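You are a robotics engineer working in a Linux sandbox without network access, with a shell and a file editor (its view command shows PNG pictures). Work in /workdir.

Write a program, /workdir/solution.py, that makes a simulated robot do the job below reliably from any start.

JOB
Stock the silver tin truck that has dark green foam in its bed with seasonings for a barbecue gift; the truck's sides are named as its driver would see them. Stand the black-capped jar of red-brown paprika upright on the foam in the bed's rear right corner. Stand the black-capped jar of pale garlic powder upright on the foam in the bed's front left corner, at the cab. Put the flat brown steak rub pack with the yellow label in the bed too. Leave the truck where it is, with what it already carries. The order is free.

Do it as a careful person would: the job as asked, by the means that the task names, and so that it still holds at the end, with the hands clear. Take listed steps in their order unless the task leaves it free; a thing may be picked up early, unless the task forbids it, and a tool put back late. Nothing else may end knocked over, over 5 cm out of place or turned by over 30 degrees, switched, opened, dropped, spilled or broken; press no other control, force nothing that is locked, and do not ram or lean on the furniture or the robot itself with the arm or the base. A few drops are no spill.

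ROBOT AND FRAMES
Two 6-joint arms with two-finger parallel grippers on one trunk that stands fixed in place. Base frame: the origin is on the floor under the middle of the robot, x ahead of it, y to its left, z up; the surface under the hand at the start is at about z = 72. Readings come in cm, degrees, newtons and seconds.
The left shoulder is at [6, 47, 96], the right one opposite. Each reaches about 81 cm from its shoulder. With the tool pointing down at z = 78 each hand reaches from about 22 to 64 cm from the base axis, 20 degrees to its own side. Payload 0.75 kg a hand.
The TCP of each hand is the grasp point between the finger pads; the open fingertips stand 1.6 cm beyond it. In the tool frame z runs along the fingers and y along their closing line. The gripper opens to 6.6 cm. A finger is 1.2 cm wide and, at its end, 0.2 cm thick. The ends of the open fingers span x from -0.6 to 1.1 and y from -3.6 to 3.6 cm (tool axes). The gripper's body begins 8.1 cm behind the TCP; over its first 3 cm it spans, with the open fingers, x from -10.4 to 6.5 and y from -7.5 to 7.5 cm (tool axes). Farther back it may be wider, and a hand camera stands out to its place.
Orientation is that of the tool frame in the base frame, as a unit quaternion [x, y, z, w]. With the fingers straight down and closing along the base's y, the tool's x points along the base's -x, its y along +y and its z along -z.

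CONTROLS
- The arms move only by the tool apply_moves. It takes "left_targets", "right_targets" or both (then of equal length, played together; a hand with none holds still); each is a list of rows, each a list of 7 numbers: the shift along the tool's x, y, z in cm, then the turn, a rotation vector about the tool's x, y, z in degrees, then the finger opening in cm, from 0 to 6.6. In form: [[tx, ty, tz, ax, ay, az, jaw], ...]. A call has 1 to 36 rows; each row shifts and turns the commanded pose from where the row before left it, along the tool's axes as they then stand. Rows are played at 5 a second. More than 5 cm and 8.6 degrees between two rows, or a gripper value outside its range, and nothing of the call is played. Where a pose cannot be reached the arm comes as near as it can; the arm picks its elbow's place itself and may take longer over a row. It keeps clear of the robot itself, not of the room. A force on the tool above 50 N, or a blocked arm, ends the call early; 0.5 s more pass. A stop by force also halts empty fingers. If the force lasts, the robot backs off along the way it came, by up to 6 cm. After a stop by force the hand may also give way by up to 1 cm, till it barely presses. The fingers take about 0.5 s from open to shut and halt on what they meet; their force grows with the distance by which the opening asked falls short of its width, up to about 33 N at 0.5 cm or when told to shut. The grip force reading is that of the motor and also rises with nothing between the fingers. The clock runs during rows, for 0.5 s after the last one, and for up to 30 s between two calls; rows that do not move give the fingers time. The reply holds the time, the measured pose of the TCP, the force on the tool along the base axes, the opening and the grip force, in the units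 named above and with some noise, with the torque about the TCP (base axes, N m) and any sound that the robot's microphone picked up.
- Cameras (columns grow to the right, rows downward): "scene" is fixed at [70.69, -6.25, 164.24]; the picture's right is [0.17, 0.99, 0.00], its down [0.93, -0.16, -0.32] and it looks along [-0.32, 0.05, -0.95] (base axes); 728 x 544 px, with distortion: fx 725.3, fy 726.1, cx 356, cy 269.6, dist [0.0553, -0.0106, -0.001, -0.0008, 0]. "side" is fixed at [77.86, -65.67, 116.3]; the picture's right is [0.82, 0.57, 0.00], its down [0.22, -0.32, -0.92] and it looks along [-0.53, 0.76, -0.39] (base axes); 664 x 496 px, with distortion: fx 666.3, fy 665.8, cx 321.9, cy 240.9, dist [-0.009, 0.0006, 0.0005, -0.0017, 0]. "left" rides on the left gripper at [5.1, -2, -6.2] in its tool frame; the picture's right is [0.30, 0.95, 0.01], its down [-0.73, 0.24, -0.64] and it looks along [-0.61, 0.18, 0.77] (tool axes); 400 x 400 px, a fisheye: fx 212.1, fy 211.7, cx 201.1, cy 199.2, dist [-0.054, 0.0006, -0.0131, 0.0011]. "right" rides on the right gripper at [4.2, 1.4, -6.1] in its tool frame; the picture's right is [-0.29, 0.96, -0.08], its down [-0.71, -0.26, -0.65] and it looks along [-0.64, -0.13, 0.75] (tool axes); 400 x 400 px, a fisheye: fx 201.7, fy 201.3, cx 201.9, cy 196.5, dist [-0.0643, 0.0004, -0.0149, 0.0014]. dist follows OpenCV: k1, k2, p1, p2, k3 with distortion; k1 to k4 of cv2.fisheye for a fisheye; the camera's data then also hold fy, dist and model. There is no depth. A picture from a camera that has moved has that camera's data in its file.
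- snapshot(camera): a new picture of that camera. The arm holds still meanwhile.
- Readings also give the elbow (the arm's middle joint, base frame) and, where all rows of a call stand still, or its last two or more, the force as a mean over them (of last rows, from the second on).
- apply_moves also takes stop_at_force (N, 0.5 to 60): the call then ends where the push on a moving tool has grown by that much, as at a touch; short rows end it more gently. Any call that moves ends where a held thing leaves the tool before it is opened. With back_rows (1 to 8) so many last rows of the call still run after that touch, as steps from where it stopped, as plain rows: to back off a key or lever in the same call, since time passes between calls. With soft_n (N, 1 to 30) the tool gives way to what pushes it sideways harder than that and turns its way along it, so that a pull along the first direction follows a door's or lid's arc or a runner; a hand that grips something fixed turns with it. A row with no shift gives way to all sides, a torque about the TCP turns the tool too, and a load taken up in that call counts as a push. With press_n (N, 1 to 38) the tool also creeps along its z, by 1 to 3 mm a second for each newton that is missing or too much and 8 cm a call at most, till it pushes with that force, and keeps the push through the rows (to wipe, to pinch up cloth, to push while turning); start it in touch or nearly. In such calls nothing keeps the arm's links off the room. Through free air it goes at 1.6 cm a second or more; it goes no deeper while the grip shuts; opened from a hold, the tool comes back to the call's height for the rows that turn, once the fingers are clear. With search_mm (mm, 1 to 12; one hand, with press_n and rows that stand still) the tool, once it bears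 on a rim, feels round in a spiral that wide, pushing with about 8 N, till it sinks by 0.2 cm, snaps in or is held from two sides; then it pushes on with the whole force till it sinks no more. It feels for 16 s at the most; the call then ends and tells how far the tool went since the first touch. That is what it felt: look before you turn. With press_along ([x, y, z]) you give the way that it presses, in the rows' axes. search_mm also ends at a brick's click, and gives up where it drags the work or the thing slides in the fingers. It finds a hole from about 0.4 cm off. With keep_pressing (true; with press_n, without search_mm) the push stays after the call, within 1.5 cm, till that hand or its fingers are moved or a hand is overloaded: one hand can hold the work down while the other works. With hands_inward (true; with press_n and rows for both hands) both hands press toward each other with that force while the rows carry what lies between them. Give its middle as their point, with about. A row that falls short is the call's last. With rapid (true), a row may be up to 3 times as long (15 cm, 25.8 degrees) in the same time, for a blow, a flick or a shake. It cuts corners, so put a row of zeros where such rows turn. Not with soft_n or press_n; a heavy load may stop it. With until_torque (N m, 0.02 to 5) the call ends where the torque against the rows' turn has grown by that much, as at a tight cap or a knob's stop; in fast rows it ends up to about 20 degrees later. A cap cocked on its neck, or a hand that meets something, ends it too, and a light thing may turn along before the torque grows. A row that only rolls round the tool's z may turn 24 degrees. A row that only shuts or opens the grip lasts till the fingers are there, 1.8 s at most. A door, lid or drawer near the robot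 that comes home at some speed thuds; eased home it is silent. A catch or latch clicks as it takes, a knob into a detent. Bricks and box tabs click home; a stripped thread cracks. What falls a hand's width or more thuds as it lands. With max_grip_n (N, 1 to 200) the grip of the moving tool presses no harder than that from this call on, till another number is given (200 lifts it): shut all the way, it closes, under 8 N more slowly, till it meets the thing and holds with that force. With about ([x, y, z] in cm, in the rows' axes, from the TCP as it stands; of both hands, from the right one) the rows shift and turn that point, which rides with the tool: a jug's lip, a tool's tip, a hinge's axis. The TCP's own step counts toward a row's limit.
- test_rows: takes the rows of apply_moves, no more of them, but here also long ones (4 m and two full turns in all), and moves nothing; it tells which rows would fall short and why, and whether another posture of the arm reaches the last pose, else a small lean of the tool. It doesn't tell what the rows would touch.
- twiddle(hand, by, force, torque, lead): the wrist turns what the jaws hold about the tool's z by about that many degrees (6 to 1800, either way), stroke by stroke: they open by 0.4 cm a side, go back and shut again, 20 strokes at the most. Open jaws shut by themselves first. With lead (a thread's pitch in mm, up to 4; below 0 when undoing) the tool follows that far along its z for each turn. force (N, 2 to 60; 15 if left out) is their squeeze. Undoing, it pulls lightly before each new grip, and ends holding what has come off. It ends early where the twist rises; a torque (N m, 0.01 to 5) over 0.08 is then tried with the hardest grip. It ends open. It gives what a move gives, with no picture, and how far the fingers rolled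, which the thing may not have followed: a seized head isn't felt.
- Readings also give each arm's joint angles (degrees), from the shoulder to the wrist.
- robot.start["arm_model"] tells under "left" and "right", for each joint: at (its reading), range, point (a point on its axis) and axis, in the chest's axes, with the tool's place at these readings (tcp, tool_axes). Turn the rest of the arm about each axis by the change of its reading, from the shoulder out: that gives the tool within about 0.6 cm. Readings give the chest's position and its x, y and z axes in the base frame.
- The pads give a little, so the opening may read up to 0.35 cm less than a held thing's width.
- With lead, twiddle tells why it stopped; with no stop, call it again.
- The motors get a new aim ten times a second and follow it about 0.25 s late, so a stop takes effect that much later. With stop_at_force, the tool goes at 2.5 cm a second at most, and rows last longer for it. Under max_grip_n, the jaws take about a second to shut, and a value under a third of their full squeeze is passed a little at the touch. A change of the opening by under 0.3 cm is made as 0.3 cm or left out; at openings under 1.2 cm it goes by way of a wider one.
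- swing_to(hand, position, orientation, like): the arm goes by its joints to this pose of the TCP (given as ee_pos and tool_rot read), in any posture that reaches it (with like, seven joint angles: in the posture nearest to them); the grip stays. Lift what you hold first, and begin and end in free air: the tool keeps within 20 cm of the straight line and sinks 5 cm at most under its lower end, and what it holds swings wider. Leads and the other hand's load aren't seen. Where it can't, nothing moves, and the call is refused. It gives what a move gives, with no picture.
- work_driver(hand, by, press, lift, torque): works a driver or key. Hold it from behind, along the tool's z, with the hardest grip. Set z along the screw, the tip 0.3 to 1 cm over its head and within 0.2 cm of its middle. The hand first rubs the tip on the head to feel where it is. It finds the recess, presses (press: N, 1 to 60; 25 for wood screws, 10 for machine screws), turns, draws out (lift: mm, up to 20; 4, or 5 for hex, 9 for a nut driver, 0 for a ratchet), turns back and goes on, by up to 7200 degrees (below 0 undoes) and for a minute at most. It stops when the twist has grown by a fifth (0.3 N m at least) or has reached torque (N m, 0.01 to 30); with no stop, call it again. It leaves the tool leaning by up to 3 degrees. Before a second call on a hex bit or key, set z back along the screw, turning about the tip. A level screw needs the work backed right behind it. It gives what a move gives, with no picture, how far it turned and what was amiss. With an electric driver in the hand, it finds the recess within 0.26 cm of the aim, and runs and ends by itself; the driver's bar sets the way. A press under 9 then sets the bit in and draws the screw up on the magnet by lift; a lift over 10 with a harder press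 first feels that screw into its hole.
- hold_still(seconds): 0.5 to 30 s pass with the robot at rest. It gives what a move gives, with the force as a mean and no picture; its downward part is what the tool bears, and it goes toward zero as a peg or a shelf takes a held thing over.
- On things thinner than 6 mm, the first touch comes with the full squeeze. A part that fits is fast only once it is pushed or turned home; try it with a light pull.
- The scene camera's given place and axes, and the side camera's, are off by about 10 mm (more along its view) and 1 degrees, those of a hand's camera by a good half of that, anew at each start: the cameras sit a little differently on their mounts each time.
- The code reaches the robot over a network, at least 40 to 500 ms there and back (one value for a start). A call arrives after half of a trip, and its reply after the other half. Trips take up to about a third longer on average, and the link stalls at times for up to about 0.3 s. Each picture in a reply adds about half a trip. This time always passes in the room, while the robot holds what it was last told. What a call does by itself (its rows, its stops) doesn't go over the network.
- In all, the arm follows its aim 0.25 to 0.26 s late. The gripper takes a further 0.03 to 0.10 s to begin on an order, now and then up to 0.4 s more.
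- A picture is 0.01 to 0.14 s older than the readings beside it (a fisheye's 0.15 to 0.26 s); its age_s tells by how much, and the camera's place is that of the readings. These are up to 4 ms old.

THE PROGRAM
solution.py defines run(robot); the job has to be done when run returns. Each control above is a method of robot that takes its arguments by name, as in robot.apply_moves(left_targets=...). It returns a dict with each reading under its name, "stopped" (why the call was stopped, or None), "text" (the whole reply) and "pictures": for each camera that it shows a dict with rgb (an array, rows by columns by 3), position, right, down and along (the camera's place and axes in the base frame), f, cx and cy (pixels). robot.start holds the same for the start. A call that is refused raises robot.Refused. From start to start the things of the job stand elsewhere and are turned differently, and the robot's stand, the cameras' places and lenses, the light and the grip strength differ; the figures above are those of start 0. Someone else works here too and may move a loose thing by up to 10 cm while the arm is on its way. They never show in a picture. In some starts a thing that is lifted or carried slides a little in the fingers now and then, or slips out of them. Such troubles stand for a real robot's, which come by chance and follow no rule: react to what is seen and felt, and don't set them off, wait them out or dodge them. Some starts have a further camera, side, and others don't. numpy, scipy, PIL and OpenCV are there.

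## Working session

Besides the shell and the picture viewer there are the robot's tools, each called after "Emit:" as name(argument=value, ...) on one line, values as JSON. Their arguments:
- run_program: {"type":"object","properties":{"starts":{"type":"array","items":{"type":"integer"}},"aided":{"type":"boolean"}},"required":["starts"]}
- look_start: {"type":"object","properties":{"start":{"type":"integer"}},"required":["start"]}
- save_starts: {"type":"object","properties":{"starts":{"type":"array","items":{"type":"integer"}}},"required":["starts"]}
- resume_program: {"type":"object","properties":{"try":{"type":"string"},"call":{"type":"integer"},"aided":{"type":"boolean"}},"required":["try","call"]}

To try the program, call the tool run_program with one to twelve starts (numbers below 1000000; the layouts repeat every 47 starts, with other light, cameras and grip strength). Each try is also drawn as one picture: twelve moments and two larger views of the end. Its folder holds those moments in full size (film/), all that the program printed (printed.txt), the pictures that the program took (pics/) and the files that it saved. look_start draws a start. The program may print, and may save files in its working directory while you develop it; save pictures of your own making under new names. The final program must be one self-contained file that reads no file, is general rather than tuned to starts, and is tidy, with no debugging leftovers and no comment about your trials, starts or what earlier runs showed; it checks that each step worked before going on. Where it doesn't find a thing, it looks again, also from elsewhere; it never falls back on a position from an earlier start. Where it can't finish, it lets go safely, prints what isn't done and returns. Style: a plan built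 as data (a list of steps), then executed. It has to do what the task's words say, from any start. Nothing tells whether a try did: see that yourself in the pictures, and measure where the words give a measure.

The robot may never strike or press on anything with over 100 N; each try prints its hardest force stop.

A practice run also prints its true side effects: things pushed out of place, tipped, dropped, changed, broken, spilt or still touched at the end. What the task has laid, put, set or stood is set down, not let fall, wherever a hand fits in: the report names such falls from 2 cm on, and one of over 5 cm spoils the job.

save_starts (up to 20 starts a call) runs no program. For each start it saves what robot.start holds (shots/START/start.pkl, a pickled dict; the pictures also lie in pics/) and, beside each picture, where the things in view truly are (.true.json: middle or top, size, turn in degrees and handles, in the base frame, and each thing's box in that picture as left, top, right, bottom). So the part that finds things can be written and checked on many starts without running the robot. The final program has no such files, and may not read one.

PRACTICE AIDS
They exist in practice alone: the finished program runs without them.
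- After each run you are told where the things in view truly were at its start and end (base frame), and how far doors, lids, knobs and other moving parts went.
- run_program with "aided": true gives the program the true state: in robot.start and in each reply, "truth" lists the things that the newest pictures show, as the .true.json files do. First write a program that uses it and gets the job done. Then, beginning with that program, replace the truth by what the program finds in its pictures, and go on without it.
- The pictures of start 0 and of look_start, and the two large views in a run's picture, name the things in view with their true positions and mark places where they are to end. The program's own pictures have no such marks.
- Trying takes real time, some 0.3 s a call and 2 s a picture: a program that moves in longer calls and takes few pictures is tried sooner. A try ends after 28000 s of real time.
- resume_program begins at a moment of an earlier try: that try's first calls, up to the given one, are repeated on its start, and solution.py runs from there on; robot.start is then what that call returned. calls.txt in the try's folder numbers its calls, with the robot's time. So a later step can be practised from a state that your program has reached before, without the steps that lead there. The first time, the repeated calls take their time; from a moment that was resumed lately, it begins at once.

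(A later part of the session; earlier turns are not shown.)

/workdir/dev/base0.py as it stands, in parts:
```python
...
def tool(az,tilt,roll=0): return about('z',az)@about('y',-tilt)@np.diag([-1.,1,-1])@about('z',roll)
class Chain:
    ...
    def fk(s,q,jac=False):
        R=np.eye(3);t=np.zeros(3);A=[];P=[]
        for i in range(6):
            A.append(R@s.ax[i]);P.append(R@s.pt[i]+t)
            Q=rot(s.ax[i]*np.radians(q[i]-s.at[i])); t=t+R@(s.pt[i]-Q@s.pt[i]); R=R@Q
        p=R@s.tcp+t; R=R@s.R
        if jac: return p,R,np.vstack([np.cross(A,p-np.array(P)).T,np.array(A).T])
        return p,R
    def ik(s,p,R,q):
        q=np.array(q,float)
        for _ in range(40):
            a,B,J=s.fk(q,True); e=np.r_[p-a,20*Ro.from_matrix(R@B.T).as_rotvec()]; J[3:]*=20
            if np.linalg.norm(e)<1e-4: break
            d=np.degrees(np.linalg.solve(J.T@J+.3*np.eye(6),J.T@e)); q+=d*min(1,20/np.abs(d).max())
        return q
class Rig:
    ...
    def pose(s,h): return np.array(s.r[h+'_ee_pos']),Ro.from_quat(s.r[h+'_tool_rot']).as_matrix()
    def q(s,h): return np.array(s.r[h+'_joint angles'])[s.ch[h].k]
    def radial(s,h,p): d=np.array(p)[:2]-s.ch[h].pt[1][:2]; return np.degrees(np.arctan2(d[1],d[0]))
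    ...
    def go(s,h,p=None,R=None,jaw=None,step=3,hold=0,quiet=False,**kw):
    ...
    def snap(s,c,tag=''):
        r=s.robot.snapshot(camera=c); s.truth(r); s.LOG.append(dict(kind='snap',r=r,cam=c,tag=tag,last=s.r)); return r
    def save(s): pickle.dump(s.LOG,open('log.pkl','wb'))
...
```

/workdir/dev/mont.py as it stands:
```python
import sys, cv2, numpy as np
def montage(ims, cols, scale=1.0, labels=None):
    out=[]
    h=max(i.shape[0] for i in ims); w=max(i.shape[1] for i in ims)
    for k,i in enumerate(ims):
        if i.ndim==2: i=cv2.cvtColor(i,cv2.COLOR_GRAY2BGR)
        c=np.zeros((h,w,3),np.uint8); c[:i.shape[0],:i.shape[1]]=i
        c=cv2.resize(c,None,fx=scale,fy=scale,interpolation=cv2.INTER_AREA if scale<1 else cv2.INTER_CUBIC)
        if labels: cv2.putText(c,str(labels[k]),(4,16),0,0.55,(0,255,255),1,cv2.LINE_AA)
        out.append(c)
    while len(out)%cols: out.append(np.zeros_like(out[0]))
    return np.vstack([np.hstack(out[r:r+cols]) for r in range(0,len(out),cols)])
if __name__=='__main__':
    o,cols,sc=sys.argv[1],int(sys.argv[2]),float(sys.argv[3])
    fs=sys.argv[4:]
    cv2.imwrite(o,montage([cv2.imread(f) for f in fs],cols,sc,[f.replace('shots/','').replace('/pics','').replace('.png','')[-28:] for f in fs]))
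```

View /workdir/view/m1.png

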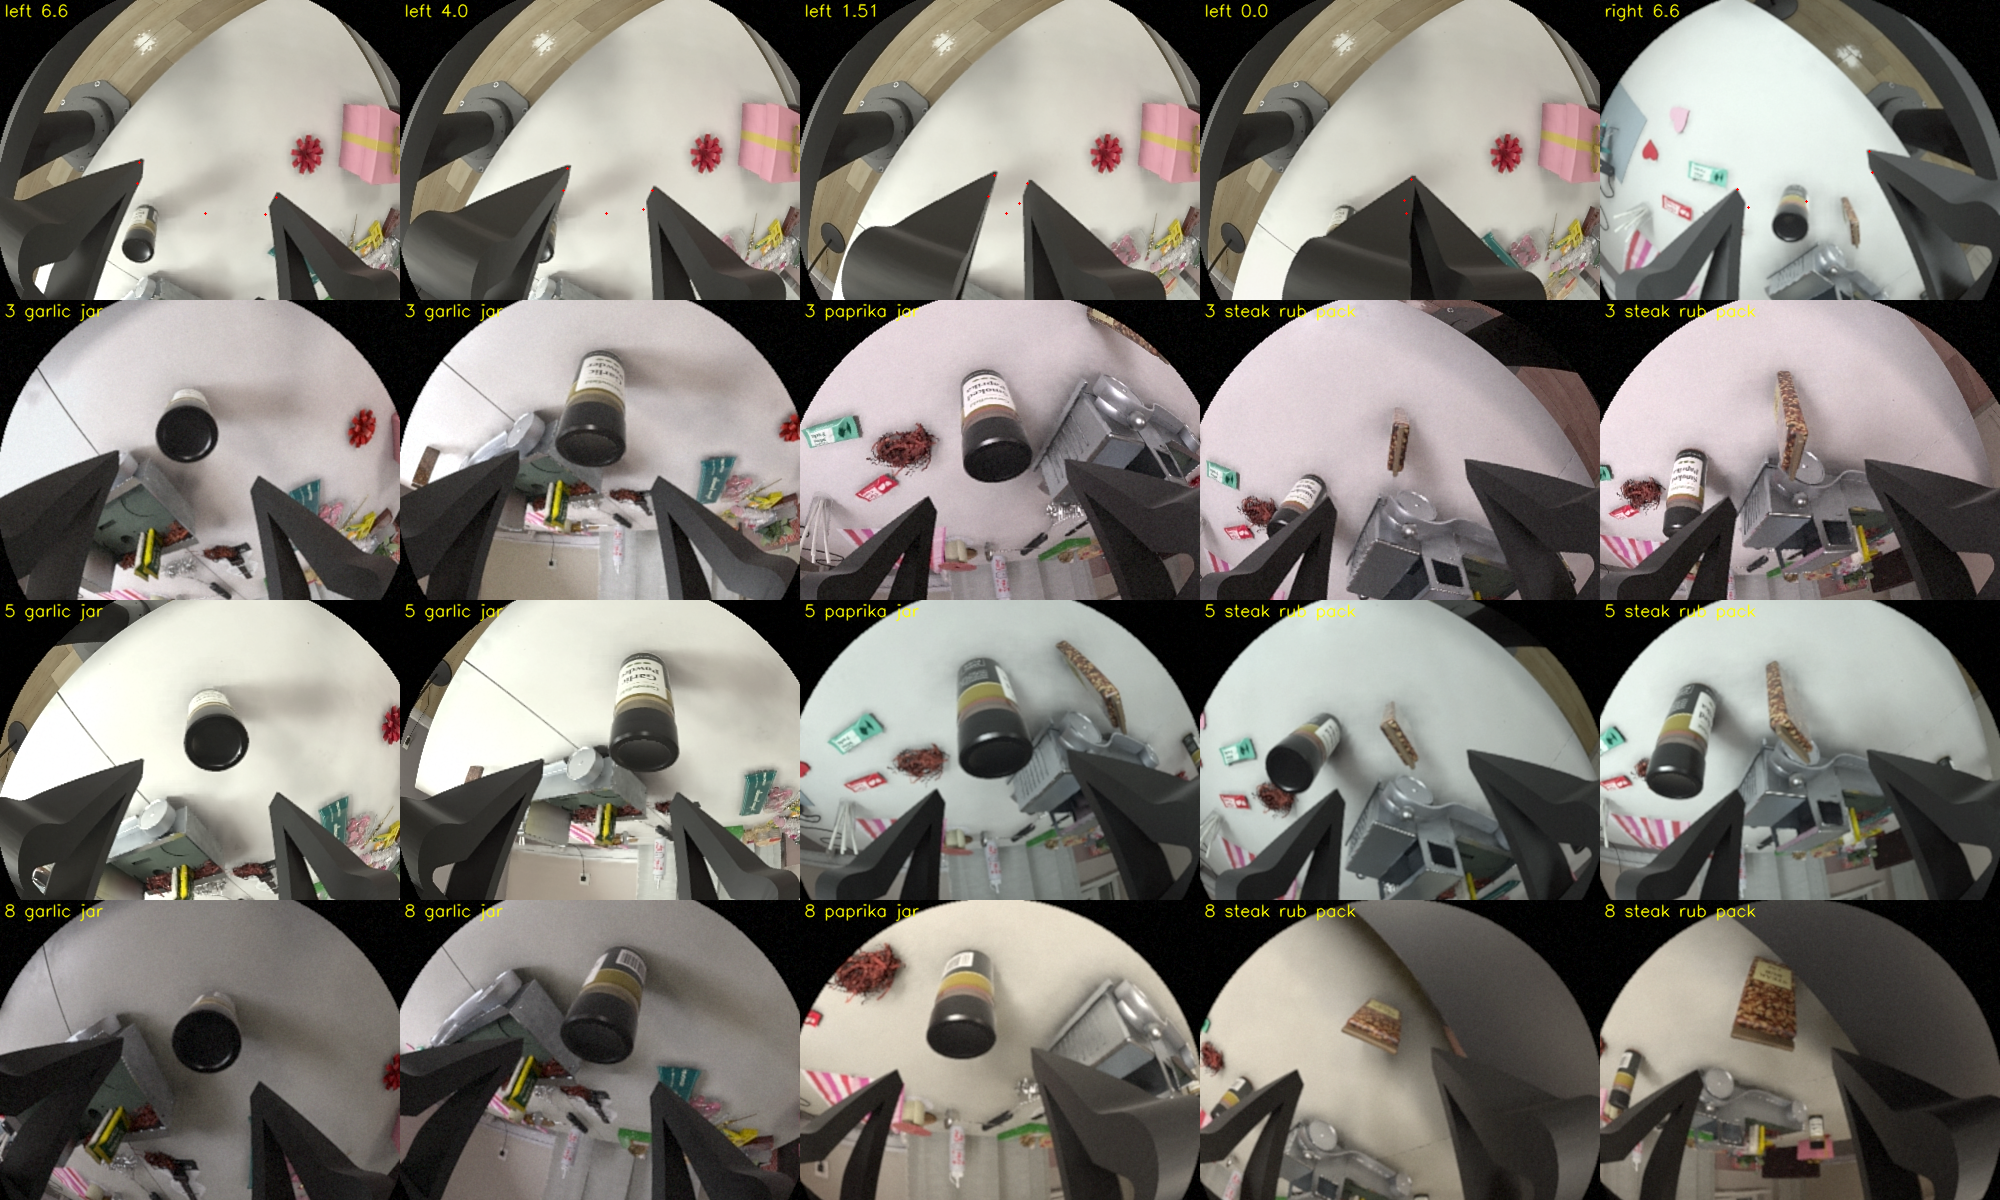

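```bash
cd /workdir; cat >> dev/base0.py <<'E'
SLACK=np.array([.2,.9,.45,.2,.3,.3])
class Rig2(Rig):
    def __init__(s,robot):
        super().__init__(robot); s.s={h:np.zeros(6) for h in s.ch}; s.out=open('out.txt','w')
    def pr(s,*a): print(*a,file=s.out,flush=True)
    def qq(s,h): return s.ch[h].ik(*s.pose(h),s.q(h))
    def mv(s,h,p,R,jaw=None,step=2.5,**kw):
        ch=s.ch[h]; q=s.qq(h); qt=ch.ik(np.array(p,float),R,q); e=qt-q
        st=np.where(abs(e)>.07,np.sign(e)*np.maximum(SLACK,np.sign(e)*s.s[h]),s.s[h])
        s.cmd[h]=ch.fk(q+s.s[h]); pc,Rc=ch.fk(qt+st)
        r=s.go(h,pc,Rc,jaw,step,quiet=True,**kw); q2=s.qq(h); st=qt+st-q2
        s.s[h]=np.where(abs(q2-q)>.8,np.sign(q2-q)*SLACK,st)
        s.pr(h[0],np.round(p,2),'e',np.round(s.pose(h)[0]-p,2),'want',np.round(e,2),'got',np.round(q2-q,2),'F',r[h+'_contact_force'],r['stopped'] or '')
        return np.linalg.norm(s.pose(h)[0]-p)
    def settle(s,h,p,R,tol=.1,n=5):
        for i in range(n):
            if s.mv(h,p,R)<tol: break
    def grip(s,h,j,**kw):
        r=s.go(h,jaw=j,hold=2,quiet=True,**kw); s.pr('grip',j,r[h+'_opening'],r[h+'_gripper_force'],s.pose(h)[0],r['text'].split('\n')[-1][:80])
    def tr(s,h,n,tag):
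        s.snap(h,tag); t=s.T[n]; s.pr('  TRUE',tag,n,t['centre'],'tilt',t.get('tilt'),t.get('foot_top_z'),'bed',s.T['gift truck bed']['top']); return np.array(t['centre'])
E
cat dev/base0.py > solution.py; cat >> solution.py <<'E'
def run(robot):
    g=Rig2(robot); h='left'; n='garlic jar'
    g.go('right',[32,-42,104],tool(0,0),quiet=True)
    c=np.array(g.T[n]['centre']); top=g.T[n]['foot_top_z'][1]+.5; R=tool(g.radial(h,c),35); p=np.r_[c[:2],top-.7]-.3*R[:,2]
    g.settle(h,p-7*R[:,2],R); g.tr(h,n,'pre'); g.settle(h,p-3.5*R[:,2],R); g.tr(h,n,'pre'); g.settle(h,p,R); g.tr(h,n,'at'); g.snap('side','at')
    g.grip(h,0); g.tr(h,n,'held'); g.snap('side','held')
    g.mv(h,p+[0,0,13.5],R); g.tr(h,n,'held')
    goal=lambda: np.array(g.T["truck bed's front left corner"]['top'])
    hh=p[2]-(top-.5-g.T[n]['size'][2]); R=tool(g.radial(h,goal()),35)
    g.settle(h,goal()+[-1,1,hh+9],R); c=g.tr(h,n,'over')
    half=g.T[n]['size'][2]/2
    for off in([0,0,0],[-.2,0,0],[-.4,0,0],[0,.3,0],[-.5,.5,0]):
        for up in(3,1.2,1.2):
            g.settle(h,g.pose(h)[0]+goal()+off+[0,0,half+up]-c,R); c=g.tr(h,n,'over')
        p=g.pose(h)[0]
        for k in range(9):
            p=p-[0,0,.25]; g.mv(h,p,R); c=g.tr(h,n,'down')
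            if k==1: f0=g.r[h+'_contact_force'][2]
            if k>1 and g.r[h+'_contact_force'][2]>f0+4: break
        g.snap('side','down')
        g.grip(h,5.4); c=g.tr(h,n,'free'); print(off,c-goal(),g.T[n]['tilt'],g.T[n]['foot_top_z'][0]-goal()[2])
        g.grip(h,0); c=g.tr(h,n,'held'); g.settle(h,g.pose(h)[0]+[0,0,2],R,.3); c=g.tr(h,n,'over')
    g.save()
E
```

```text
(no output)
```

Emit:
run_program(starts=[8], aided=true)

```text
start 8: the program crashed; ended at 170 s after 152 calls; force stops 0; side effects: garlic jar tipped; shred was pushed out of place; picture: runs/005_start8/film.png
truly, at the start (base frame, cm): paprika jar middle [47.1, -23.1, 76.9], turned 77.0 degrees; truck bed's rear right corner top [43.5, 12.4, 77.0], turned -85.0 degrees; garlic jar middle [41.4, 23.5, 77.2], turned -25.0 degrees; truck bed's front left corner top [49.8, 1.7, 76.8], turned -85.0 degrees; steak rub pack middle [22.2, -16.9, 77.3], turned -63.0 degrees; gift truck bed top [46.5, 7.3, 77.3], turned -85.0 degrees; jar cap middle [47.1, -23.1, 80.7], turned 77.0 degrees; jar cap middle [41.4, 23.5, 81.2], turned -25.0 degrees; gift truck front right wheel middle [41.2, -8.3, 75.2], turned to 0.0 degrees (shut 0.0, open 360.0); tin gift truck middle [47.0, 1.9, 79.1], turned -85.0 degrees; gift truck rear right wheel middle [39.4, 11.1, 75.2], turned to 0.0 degrees (shut 0.0, open 360.0); lemon candy bar middle [49.9, 10.4, 79.9], turned 6.0 degrees; cocoa candy bar middle [50.1, 8.6, 79.9], turned 18.0 degrees; gift truck front left wheel middle [54.6, -7.0, 75.2], turned to 0.0 degrees (shut 0.0, open 360.0); paper shred tuft middle [50.2, 13.4, 77.8]; paper shred tuft middle [48.6, -32.7, 73.6]
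truly, at the end (base frame, cm): paprika jar middle [47.1, -23.1, 76.9], turned 77.0 degrees; truck bed's rear right corner top [43.6, 11.7, 77.0], turned -85.0 degrees; garlic jar middle [60.4, 1.3, 77.7], turned -128.0 degrees; truck bed's front left corner top [49.8, 1.0, 76.8], turned -85.0 degrees; steak rub pack middle [22.2, -16.9, 77.3], turned -63.0 degrees; gift truck bed top [46.6, 6.6, 77.3], turned -85.0 degrees; mint candy bar middle [43.9, -39.9, 73.2], turned -98.0 degrees; wooden heart middle [40.2, -50.1, 72.9], turned -110.0 degrees; jar cap middle [47.1, -23.1, 80.7], turned 77.0 degrees; paper shred tuft middle [48.6, -32.7, 73.6]; wooden heart middle [47.0, -51.3, 72.9], turned -103.0 degrees; hot glue stick middle [53.7, -56.8, 78.2], turned 164.0 degrees; hot glue stick middle [55.8, -55.6, 78.2], turned 74.0 degrees; cherry candy bar middle [53.8, -43.9, 73.2], turned -127.0 degrees; hot glue stick middle [54.9, -58.9, 78.2], turned -106.0 degrees; hot glue stick middle [56.9, -57.8, 78.2], turned -16.0 degrees
truly, parts that move: gift truck front right wheel turns from 0 (shut) to 360 (open) degrees: 0 at the start, 0 to 16.9 on the way, 16.9 at the end; gift truck rear right wheel turns from 0 (shut) to 360 (open) degrees: 0 at the start, 0 to 16.7 on the way, 16.7 at the end; gift truck front left wheel turns from 0 (shut) to 360 (open) degrees: 0 at the start, 0 to 18.6 on the way, 17 at the end; gift truck rear left wheel turns from 0 (shut) to 360 (open) degrees: 0 at the start, -4.6 to 8.1 on the way, 5.5 at the end
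[0, 0, 0] [ 1.1 -0.1  5. ] 14 -0.09999999999999432
[-0.2, 0, 0] [11.7  1.5  0.9] 180 -3.700000000000003
[-0.4, 0, 0] [10.6  0.3  0.9] 179 -3.700000000000003
skip left [-15.10051823   2.40879304 118.20231596] 60.5732274909606
Traceback (most recent call last):
  File "solution.py", line 88, in run
    g.settle(h,g.pose(h)[0]+goal()+off+[0,0,half+up]-c,R); c=g.tr(h,n,'over')
    ~~~~~~~~^^^^^^^^^^^^^^^^^^^^^^^^^^^^^^^^^^^^^^^^^^^^^
  File "solution.py", line 70, in settle
    if s.mv(h,p,R)<tol: break
       ~~~~^^^^^^^
  File "solution.py", line 66, in mv
    s.pr(h[0],np.round(p,2),'e',np.round(s.pose(h)[0]-p,2),'want',np.round(e,2),'got',np.round(q2-q,2),'F',r[h+'_contact_force'],r['stopped'] or '')
                                                                                                           ~^^^^^^^^^^^^^^^^^^^^
TypeError: 'NoneType' object is not subscriptable
```

```bash
cd /workdir; head -58 runs/005_start8/out.txt | sed 's/garlic jar//; s/  */ /g' | cut -c1-170; cd runs/005_start8/pics; ls *.png | head -30 | tr '\n' ' '; python3 /workdir/dev/mont.py /workdir/view/m1.png 5 0.95 $(ls *_left.png | sed -n '4,13p')
```

```text
l [37.91 25.82 87.48] e [ 0.18 -0.23 1.23] want [-17.74 -12.74 61.95 -0.1 -85.15 -51.24] got [-17.77 -14.51 61.72 2.08 -84.72 -53.8 ] F [1.5, -2.1, 7.1] 
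l [37.91 25.82 87.48] e [-0.17 0.22 -1.15] want [ 0.03 1.77 0.23 -2.18 -0.43 2.55] got [-0.21 3.48 0.41 -0.72 -0.88 1.37] F [1.6, -1.9, 7.6] 
l [37.91 25.82 87.48] e [-0.21 0.22 -0.27] want [ 0.24 -1.71 -0.19 -1.46 0.45 1.18] got [ 0.2 -1.64 0.12 -2.35 0.76 1.99] F [-1.1, 0.2, -10.9] 
l [37.91 25.82 87.48] e [ 0.01 0.04 -0.05] want [ 0.04 -0.06 -0.3 0.89 -0.31 -0.81] got [ 0.06 -0. -0.28 -0.29 -0.33 0.16] F [0.0, 0.7, -10.1] 
 TRUE pre [41.4, 23.5, 77.2] tilt 0 [72.6, 81.7] bed [46.5, 7.3, 77.3]
l [39.58 24.71 84.61] e [-0.03 -0.21 -0.01] want [-0.02 7.78 -2.84 1.23 -5.01 -1.02] got [ 0.36 7.92 -3.02 -3.16 -4.95 3.36] F [-9.6, 6.8, 4.8] 
l [39.58 24.71 84.61] e [-0.06 -0.01 -0.08] want [-0.38 -0.14 0.18 4.39 -0.06 -4.37] got [-0.27 -0.07 0.41 2.06 -0.48 -1.91] F [11.3, -8.9, -7.2] 
l [39.58 24.71 84.61] e [-0.06 0.09 -0.1 ] want [-0.11 -0.07 -0.22 2.34 0.42 -2.46] got [-0.08 -0.02 -0.15 -1.08 0.59 1.01] F [-2.7, 1.7, -13.0] 
l [39.58 24.71 84.61] e [ 0.01 0.02 -0.04] want [-0.03 -0.05 -0.07 3.42 -0.17 -3.47] got [-0.07 0.01 -0.02 3.9 -0.3 -3.94] F [-2.1, 0.7, -10.6] 
 TRUE pre [41.4, 23.5, 77.2] tilt 0 [72.6, 81.7] bed [46.5, 7.3, 77.3]
l [41.26 23.6 81.75] e [0.07 0.11 0.03] want [ 0.05 7.54 -3.65 -0.73 -3.87 0.71] got [-0.12 7.48 -3.59 1.22 -3.97 -1.36] F [-9.7, 7.5, 5.9] 
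l [41.26 23.6 81.75] e [-0.1 -0.16 -0.11] want [ 0.16 0.06 -0.06 -1.95 0.1 2.07] got [ 0.38 0.25 -0.27 -6.05 0.44 6.12] F [-11.4, 9.3, 3.9] 
l [41.26 23.6 81.75] e [ 0.05 -0.07 -0.07] want [-0.22 -0.19 0.21 4.06 -0.34 -4.01] got [-0.21 0.02 0.04 1.5 -0.39 -1.6 ] F [10.6, -7.6, -9.6] 
l [41.26 23.6 81.75] e [ 0.06 -0.1 0.01] want [-0.01 -0.21 0.17 2.56 0.05 -2.41] got [ 0.03 -0.11 -0.03 0.42 0.08 -0.05] F [11.9, -8.0, -9.3] 
l [41.26 23.6 81.75] e [ 0.02 0.01 -0.03] want [-0.04 -0.1 0.19 2.14 -0.02 -2.36] got [-0.12 -0.04 0.17 -2.77 -0.07 2.32] F [10.6, -8.1, -10.4] 
 TRUE at [41.4, 23.5, 77.2] tilt 0 [72.6, 81.7] bed [46.5, 7.3, 77.3]
grip 0 4.22 20.2 [41.23 23.75 81.79] chest axes: [[1.0, 0.0, 0.0], [0.0, 1.0, 0.0], [0.0, 0.0, 1.0]]
 TRUE held [41.6, 23.9, 77.4] tilt 5 [72.6, 82.1] bed [46.5, 7.3, 77.3]
l [41.26 23.6 95.25] e [-0.03 -0.19 -0.09] want [ 0.23 -18.73 -8.45 7.28 27.21 -7.04] got [ 0.28 -18.46 -8.66 8.13 27.3 -8.03] F [-0.5, 0.0, -11.9] 
 TRUE held [41.3, 23.0, 90.7] tilt 5 [86.0, 95.4] bed [46.5, 7.3, 77.3]
l [48.8 2.7 94.95] e [ 0.02 0.13 -0.15] want [ 12.36 34.23 -50.03 -0.87 15.64 1.04] got [ 12.57 34.35 -50.13 -2.25 16.05 2.34] F [-16.8, 18.6, -3.7] 
l [48.8 2.7 94.95] e [ 0.19 -0.09 -0.06] want [-0.2 -0.13 0.1 1.38 -0.41 -1.3 ] got [-0.36 0.1 -0.01 1.8 -0.96 -2.22] F [13.0, -14.6, -0.3] 
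l [48.8 2.7 94.95] e [ 0.01 0.16 -0.25] want [ 0.16 -0.23 0.11 -0.42 0.55 0.93] got [ 0.02 0.03 -0.12 -0.31 1.23 1.14] F [12.7, -12.7, -2.5] 
l [48.8 2.7 94.95] e [-0.02 0.05 -0.38] want [ 0.13 -0.25 0.23 -0.1 -0.69 -0.21] got [ 0.12 -0.02 0.44 -0.15 -0.83 -0.64] F [13.2, -12.9, -2.3] 
l [48.8 2.7 94.95] e [ 0.06 -0.04 -0.1 ] want [ 0.01 -0.24 -0.21 0.05 0.14 0.43] got [ 0.07 -0.07 -0.28 -0.31 -0.01 0.73] F [-0.7, 2.3, -11.2] 
 TRUE over [48.9, 2.2, 90.4] tilt 5 [85.7, 95.1] bed [46.5, 7.3, 77.3]
l [49.76 2.16 88.8 ] e [0.41 0. 0.2 ] want [-0.42 5.9 1.62 0.72 -7.46 -0.88] got [-0.79 6.13 0.99 1.34 -7.51 -1.67] F [2.0, -1.5, 5.4] 
l [49.76 2.16 88.8 ] e [ 0.29 0.16 -0.13] want [ 0.38 -0.23 0.64 -0.62 0.05 0.79] got [ 0.1 0.05 0.39 -0.72 0.02 1.16] F [15.0, -13.8, -1.8] 
l [49.76 2.16 88.8 ] e [-0.16 -0.04 -0.39] want [ 0.27 -0.28 0.25 0.1 0.03 -0.37] got [ 0.48 -0.01 0.44 -0.31 -0.12 -0.08] F [16.6, -16.2, -1.7] 
l [49.76 2.16 88.8 ] e [ 0.17 0.26 -0.23] want [-0.2 -0.26 -0.19 0.41 0.15 -0.29] got [-0.57 -0.01 -0.39 0.87 0.59 -1.08] F [-3.6, 3.8, -8.4] 
l [49.76 2.16 88.8 ] e [ 0.17 0.09 -0.11] want [ 0.36 -0.25 0.2 -0.46 -0.45 0.79] got [ 0.34 0.04 -0.2 -1.28 -0.1 1.88] F [17.0, -16.0, -4.8] 
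 TRUE over [50.0, 2.0, 84.1] tilt 5 [79.4, 88.8] bed [46.5, 7.1, 77.3]
l [49.73 1.75 87.14] e [ 0.01 0.14 -0.18] want [ 0.36 1.57 0.39 0.47 -2.19 -0.51] got [ 0.17 1.56 0.75 1.04 -2.48 -1.43] F [1.7, -1.7, 5.3] 
l [49.73 1.75 87.14] e [-0.1 0.05 -0.18] want [ 0.19 0.01 -0.36 -0.57 0.29 0.92] got [ 0.26 0.14 -0.43 -0.79 0.71 1.49] F [-10.9, 12.7, 1.2] 
l [49.73 1.75 87.14] e [ 0.17 0.12 -0.09] want [-0.07 -0.13 0.07 0.22 -0.42 -0.58] got [-0.18 -0. 0.02 -0.23 -0.52 -0.34] F [5.0, -4.8, -5.0] 
l [49.73 1.75 87.14] e [ 0.12 0.04 -0.08] want [ 0.11 -0.13 0.05 0.45 0.1 -0.24] got [-0.03 -0.02 0.08 0.69 -0.2 -0.66] F [12.3, -12.4, -4.2] 
l [49.73 1.75 87.14] e [-0.01 0.07 -0.14] want [ 0.14 -0.11 -0.03 -0.24 0.31 0.42] got [ 0.13 0.02 -0.12 -0.38 0.59 0.21] F [6.2, -5.9, -6.6] 
 TRUE over [49.8, 1.6, 82.4] tilt 4 [77.7, 87.1] bed [46.5, 7.1, 77.3]
l [49.72 1.72 87.15] e [ 0.03 -0.04 -0.09] want [ 0.05 -0.11 0.03 0.1 -0.24 0.27] got [ 0.12 0.02 0.01 -0.32 -0.45 0.94] F [8.8, -7.0, -5.3] 
l [49.72 1.72 87.15] e [ 0.11 0.11 -0.13] want [-0.08 -0.13 0.02 0.42 0.21 -0.67] got [-0.28 0.01 -0.02 0.82 0.22 -1.49] F [5.1, -6.2, -7.8] 
l [49.72 1.72 87.15] e [ 0.06 0.18 -0.19] want [ 0.21 -0.14 0.04 -0.39 -0. 0.81] got [ 0.1 0.01 -0.03 -0.63 0.35 1.1 ] F [6.4, -7.0, -7.2] 
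l [49.72 1.72 87.15] e [ 0.01 0.09 -0.14] want [ 0.11 -0.16 0.08 0.23 -0.35 -0.29] got [ 0.11 -0.08 0.14 -0.11 -0.3 -0.13] F [15.6, -16.0, -5.1] 
l [49.72 1.72 87.15] e [-0.05 0.01 -0.11] want [ 0.01 -0.08 -0.06 0.34 -0.05 -0.16] got [ 0.1 0.01 -0.09 -0.04 0.09 0.02] F [10.1, -8.7, -7.1] 
 TRUE over [49.7, 1.5, 82.4] tilt 4 [77.7, 87.1] bed [46.5, 7.1, 77.3]
l [49.67 1.73 86.79] e [-0.01 -0.13 0.15] want [-0.06 0.13 0.37 0.35 -0.7 -0.12] got [ 0.05 -0.03 0.57 0.19 -1.27 0.1 ] F [3.0, -3.2, 6.3] 
 TRUE down [49.8, 1.3, 82.3] tilt 5 [77.6, 87.0] bed [46.5, 7.0, 77.3]
l [49.67 1.73 86.54] e [0.01 0.19 0.02] want [-0.12 0.37 -0.08 0.16 0.23 -0.22] got [-0.36 0.26 -0.08 0.86 0.74 -0.97] F [-11.3, 10.9, 2.1] 
 TRUE down [49.8, 1.7, 81.9] tilt 5 [77.2, 86.7] bed [46.5, 7.1, 77.3]
l [49.67 1.73 86.29] e [0.09 0.16 0.16] want [ 0.24 0.33 0.12 -0.7 -0.85 0.75] got [ 0.16 0.11 0.16 -1.15 -0.61 1.44] F [5.2, -4.0, 6.5] 
 TRUE down [49.9, 1.6, 81.8] tilt 5 [77.1, 86.5] bed [46.5, 7.1, 77.3]
grip 5.4 5.42 0.4 [49.79 1.93 86.39] chest axes: [[1.0, 0.0, 0.0], [0.0, 1.0, 0.0], [0.0, 0.0, 1.0]]
 TRUE free [50.8, 1.4, 81.8] tilt 14 [76.7, 86.8] bed [46.5, 7.1, 77.3]
grip 0 4.0 20.3 [49.75 1.92 86.38] chest axes: [[1.0, 0.0, 0.0], [0.0, 1.0, 0.0], [0.0, 0.0, 1.0]]
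 TRUE held [50.3, 1.1, 81.7] tilt 10 [76.8, 86.7] bed [46.6, 6.8, 77.3]
l [49.75 1.92 88.38] e [-0.43 0.17 -1.24] want [-0.07 -1.63 -1.11 0.39 2.76 -0.75] got [-0.04 -0.8 -0.76 1.24 3.21 -1.82] F [-1.8, 1.3, -11.1] 
l [49.75 1.92 88.38] e [0.24 0. 0.18] want [-0.02 -0.83 -0.36 -0.85 -0.45 1.07] got [ 0.01 -0.83 -0.54 -1.92 -0.73 2.17] F [3.9, -2.2, -7.4] 
l [49.75 1.92 88.38] e [-0.12 -0.07 -0.05] want [-0.03 -0. 0.19 1.06 0.28 -1.1 ] got [-0.01 -0. 0.26 1.63 0.28 -1.41] F [14.4, -14.4, -5.9] 
 TRUE over [50.2, 0.9, 83.7] tilt 9 [78.7, 88.6] bed [46.6, 6.6, 77.3]
000_left.png 000_right.png 000_scene.png 000_side.png 007_left.png 013_left.png 020_left.png 022_side.png 024_left.png 025_side.png 028_left.png 035_left.png 042_left.png 049_left.png 057_left.png 059_left.png 061_left.png 064_left.png 065_side.png 067_left.png 070_left.png 074_left.png 081_left.png 088_left.png 094_left.png 097_left.png 099_left.png 101_left.png 104_left.png 105_side.png 
```

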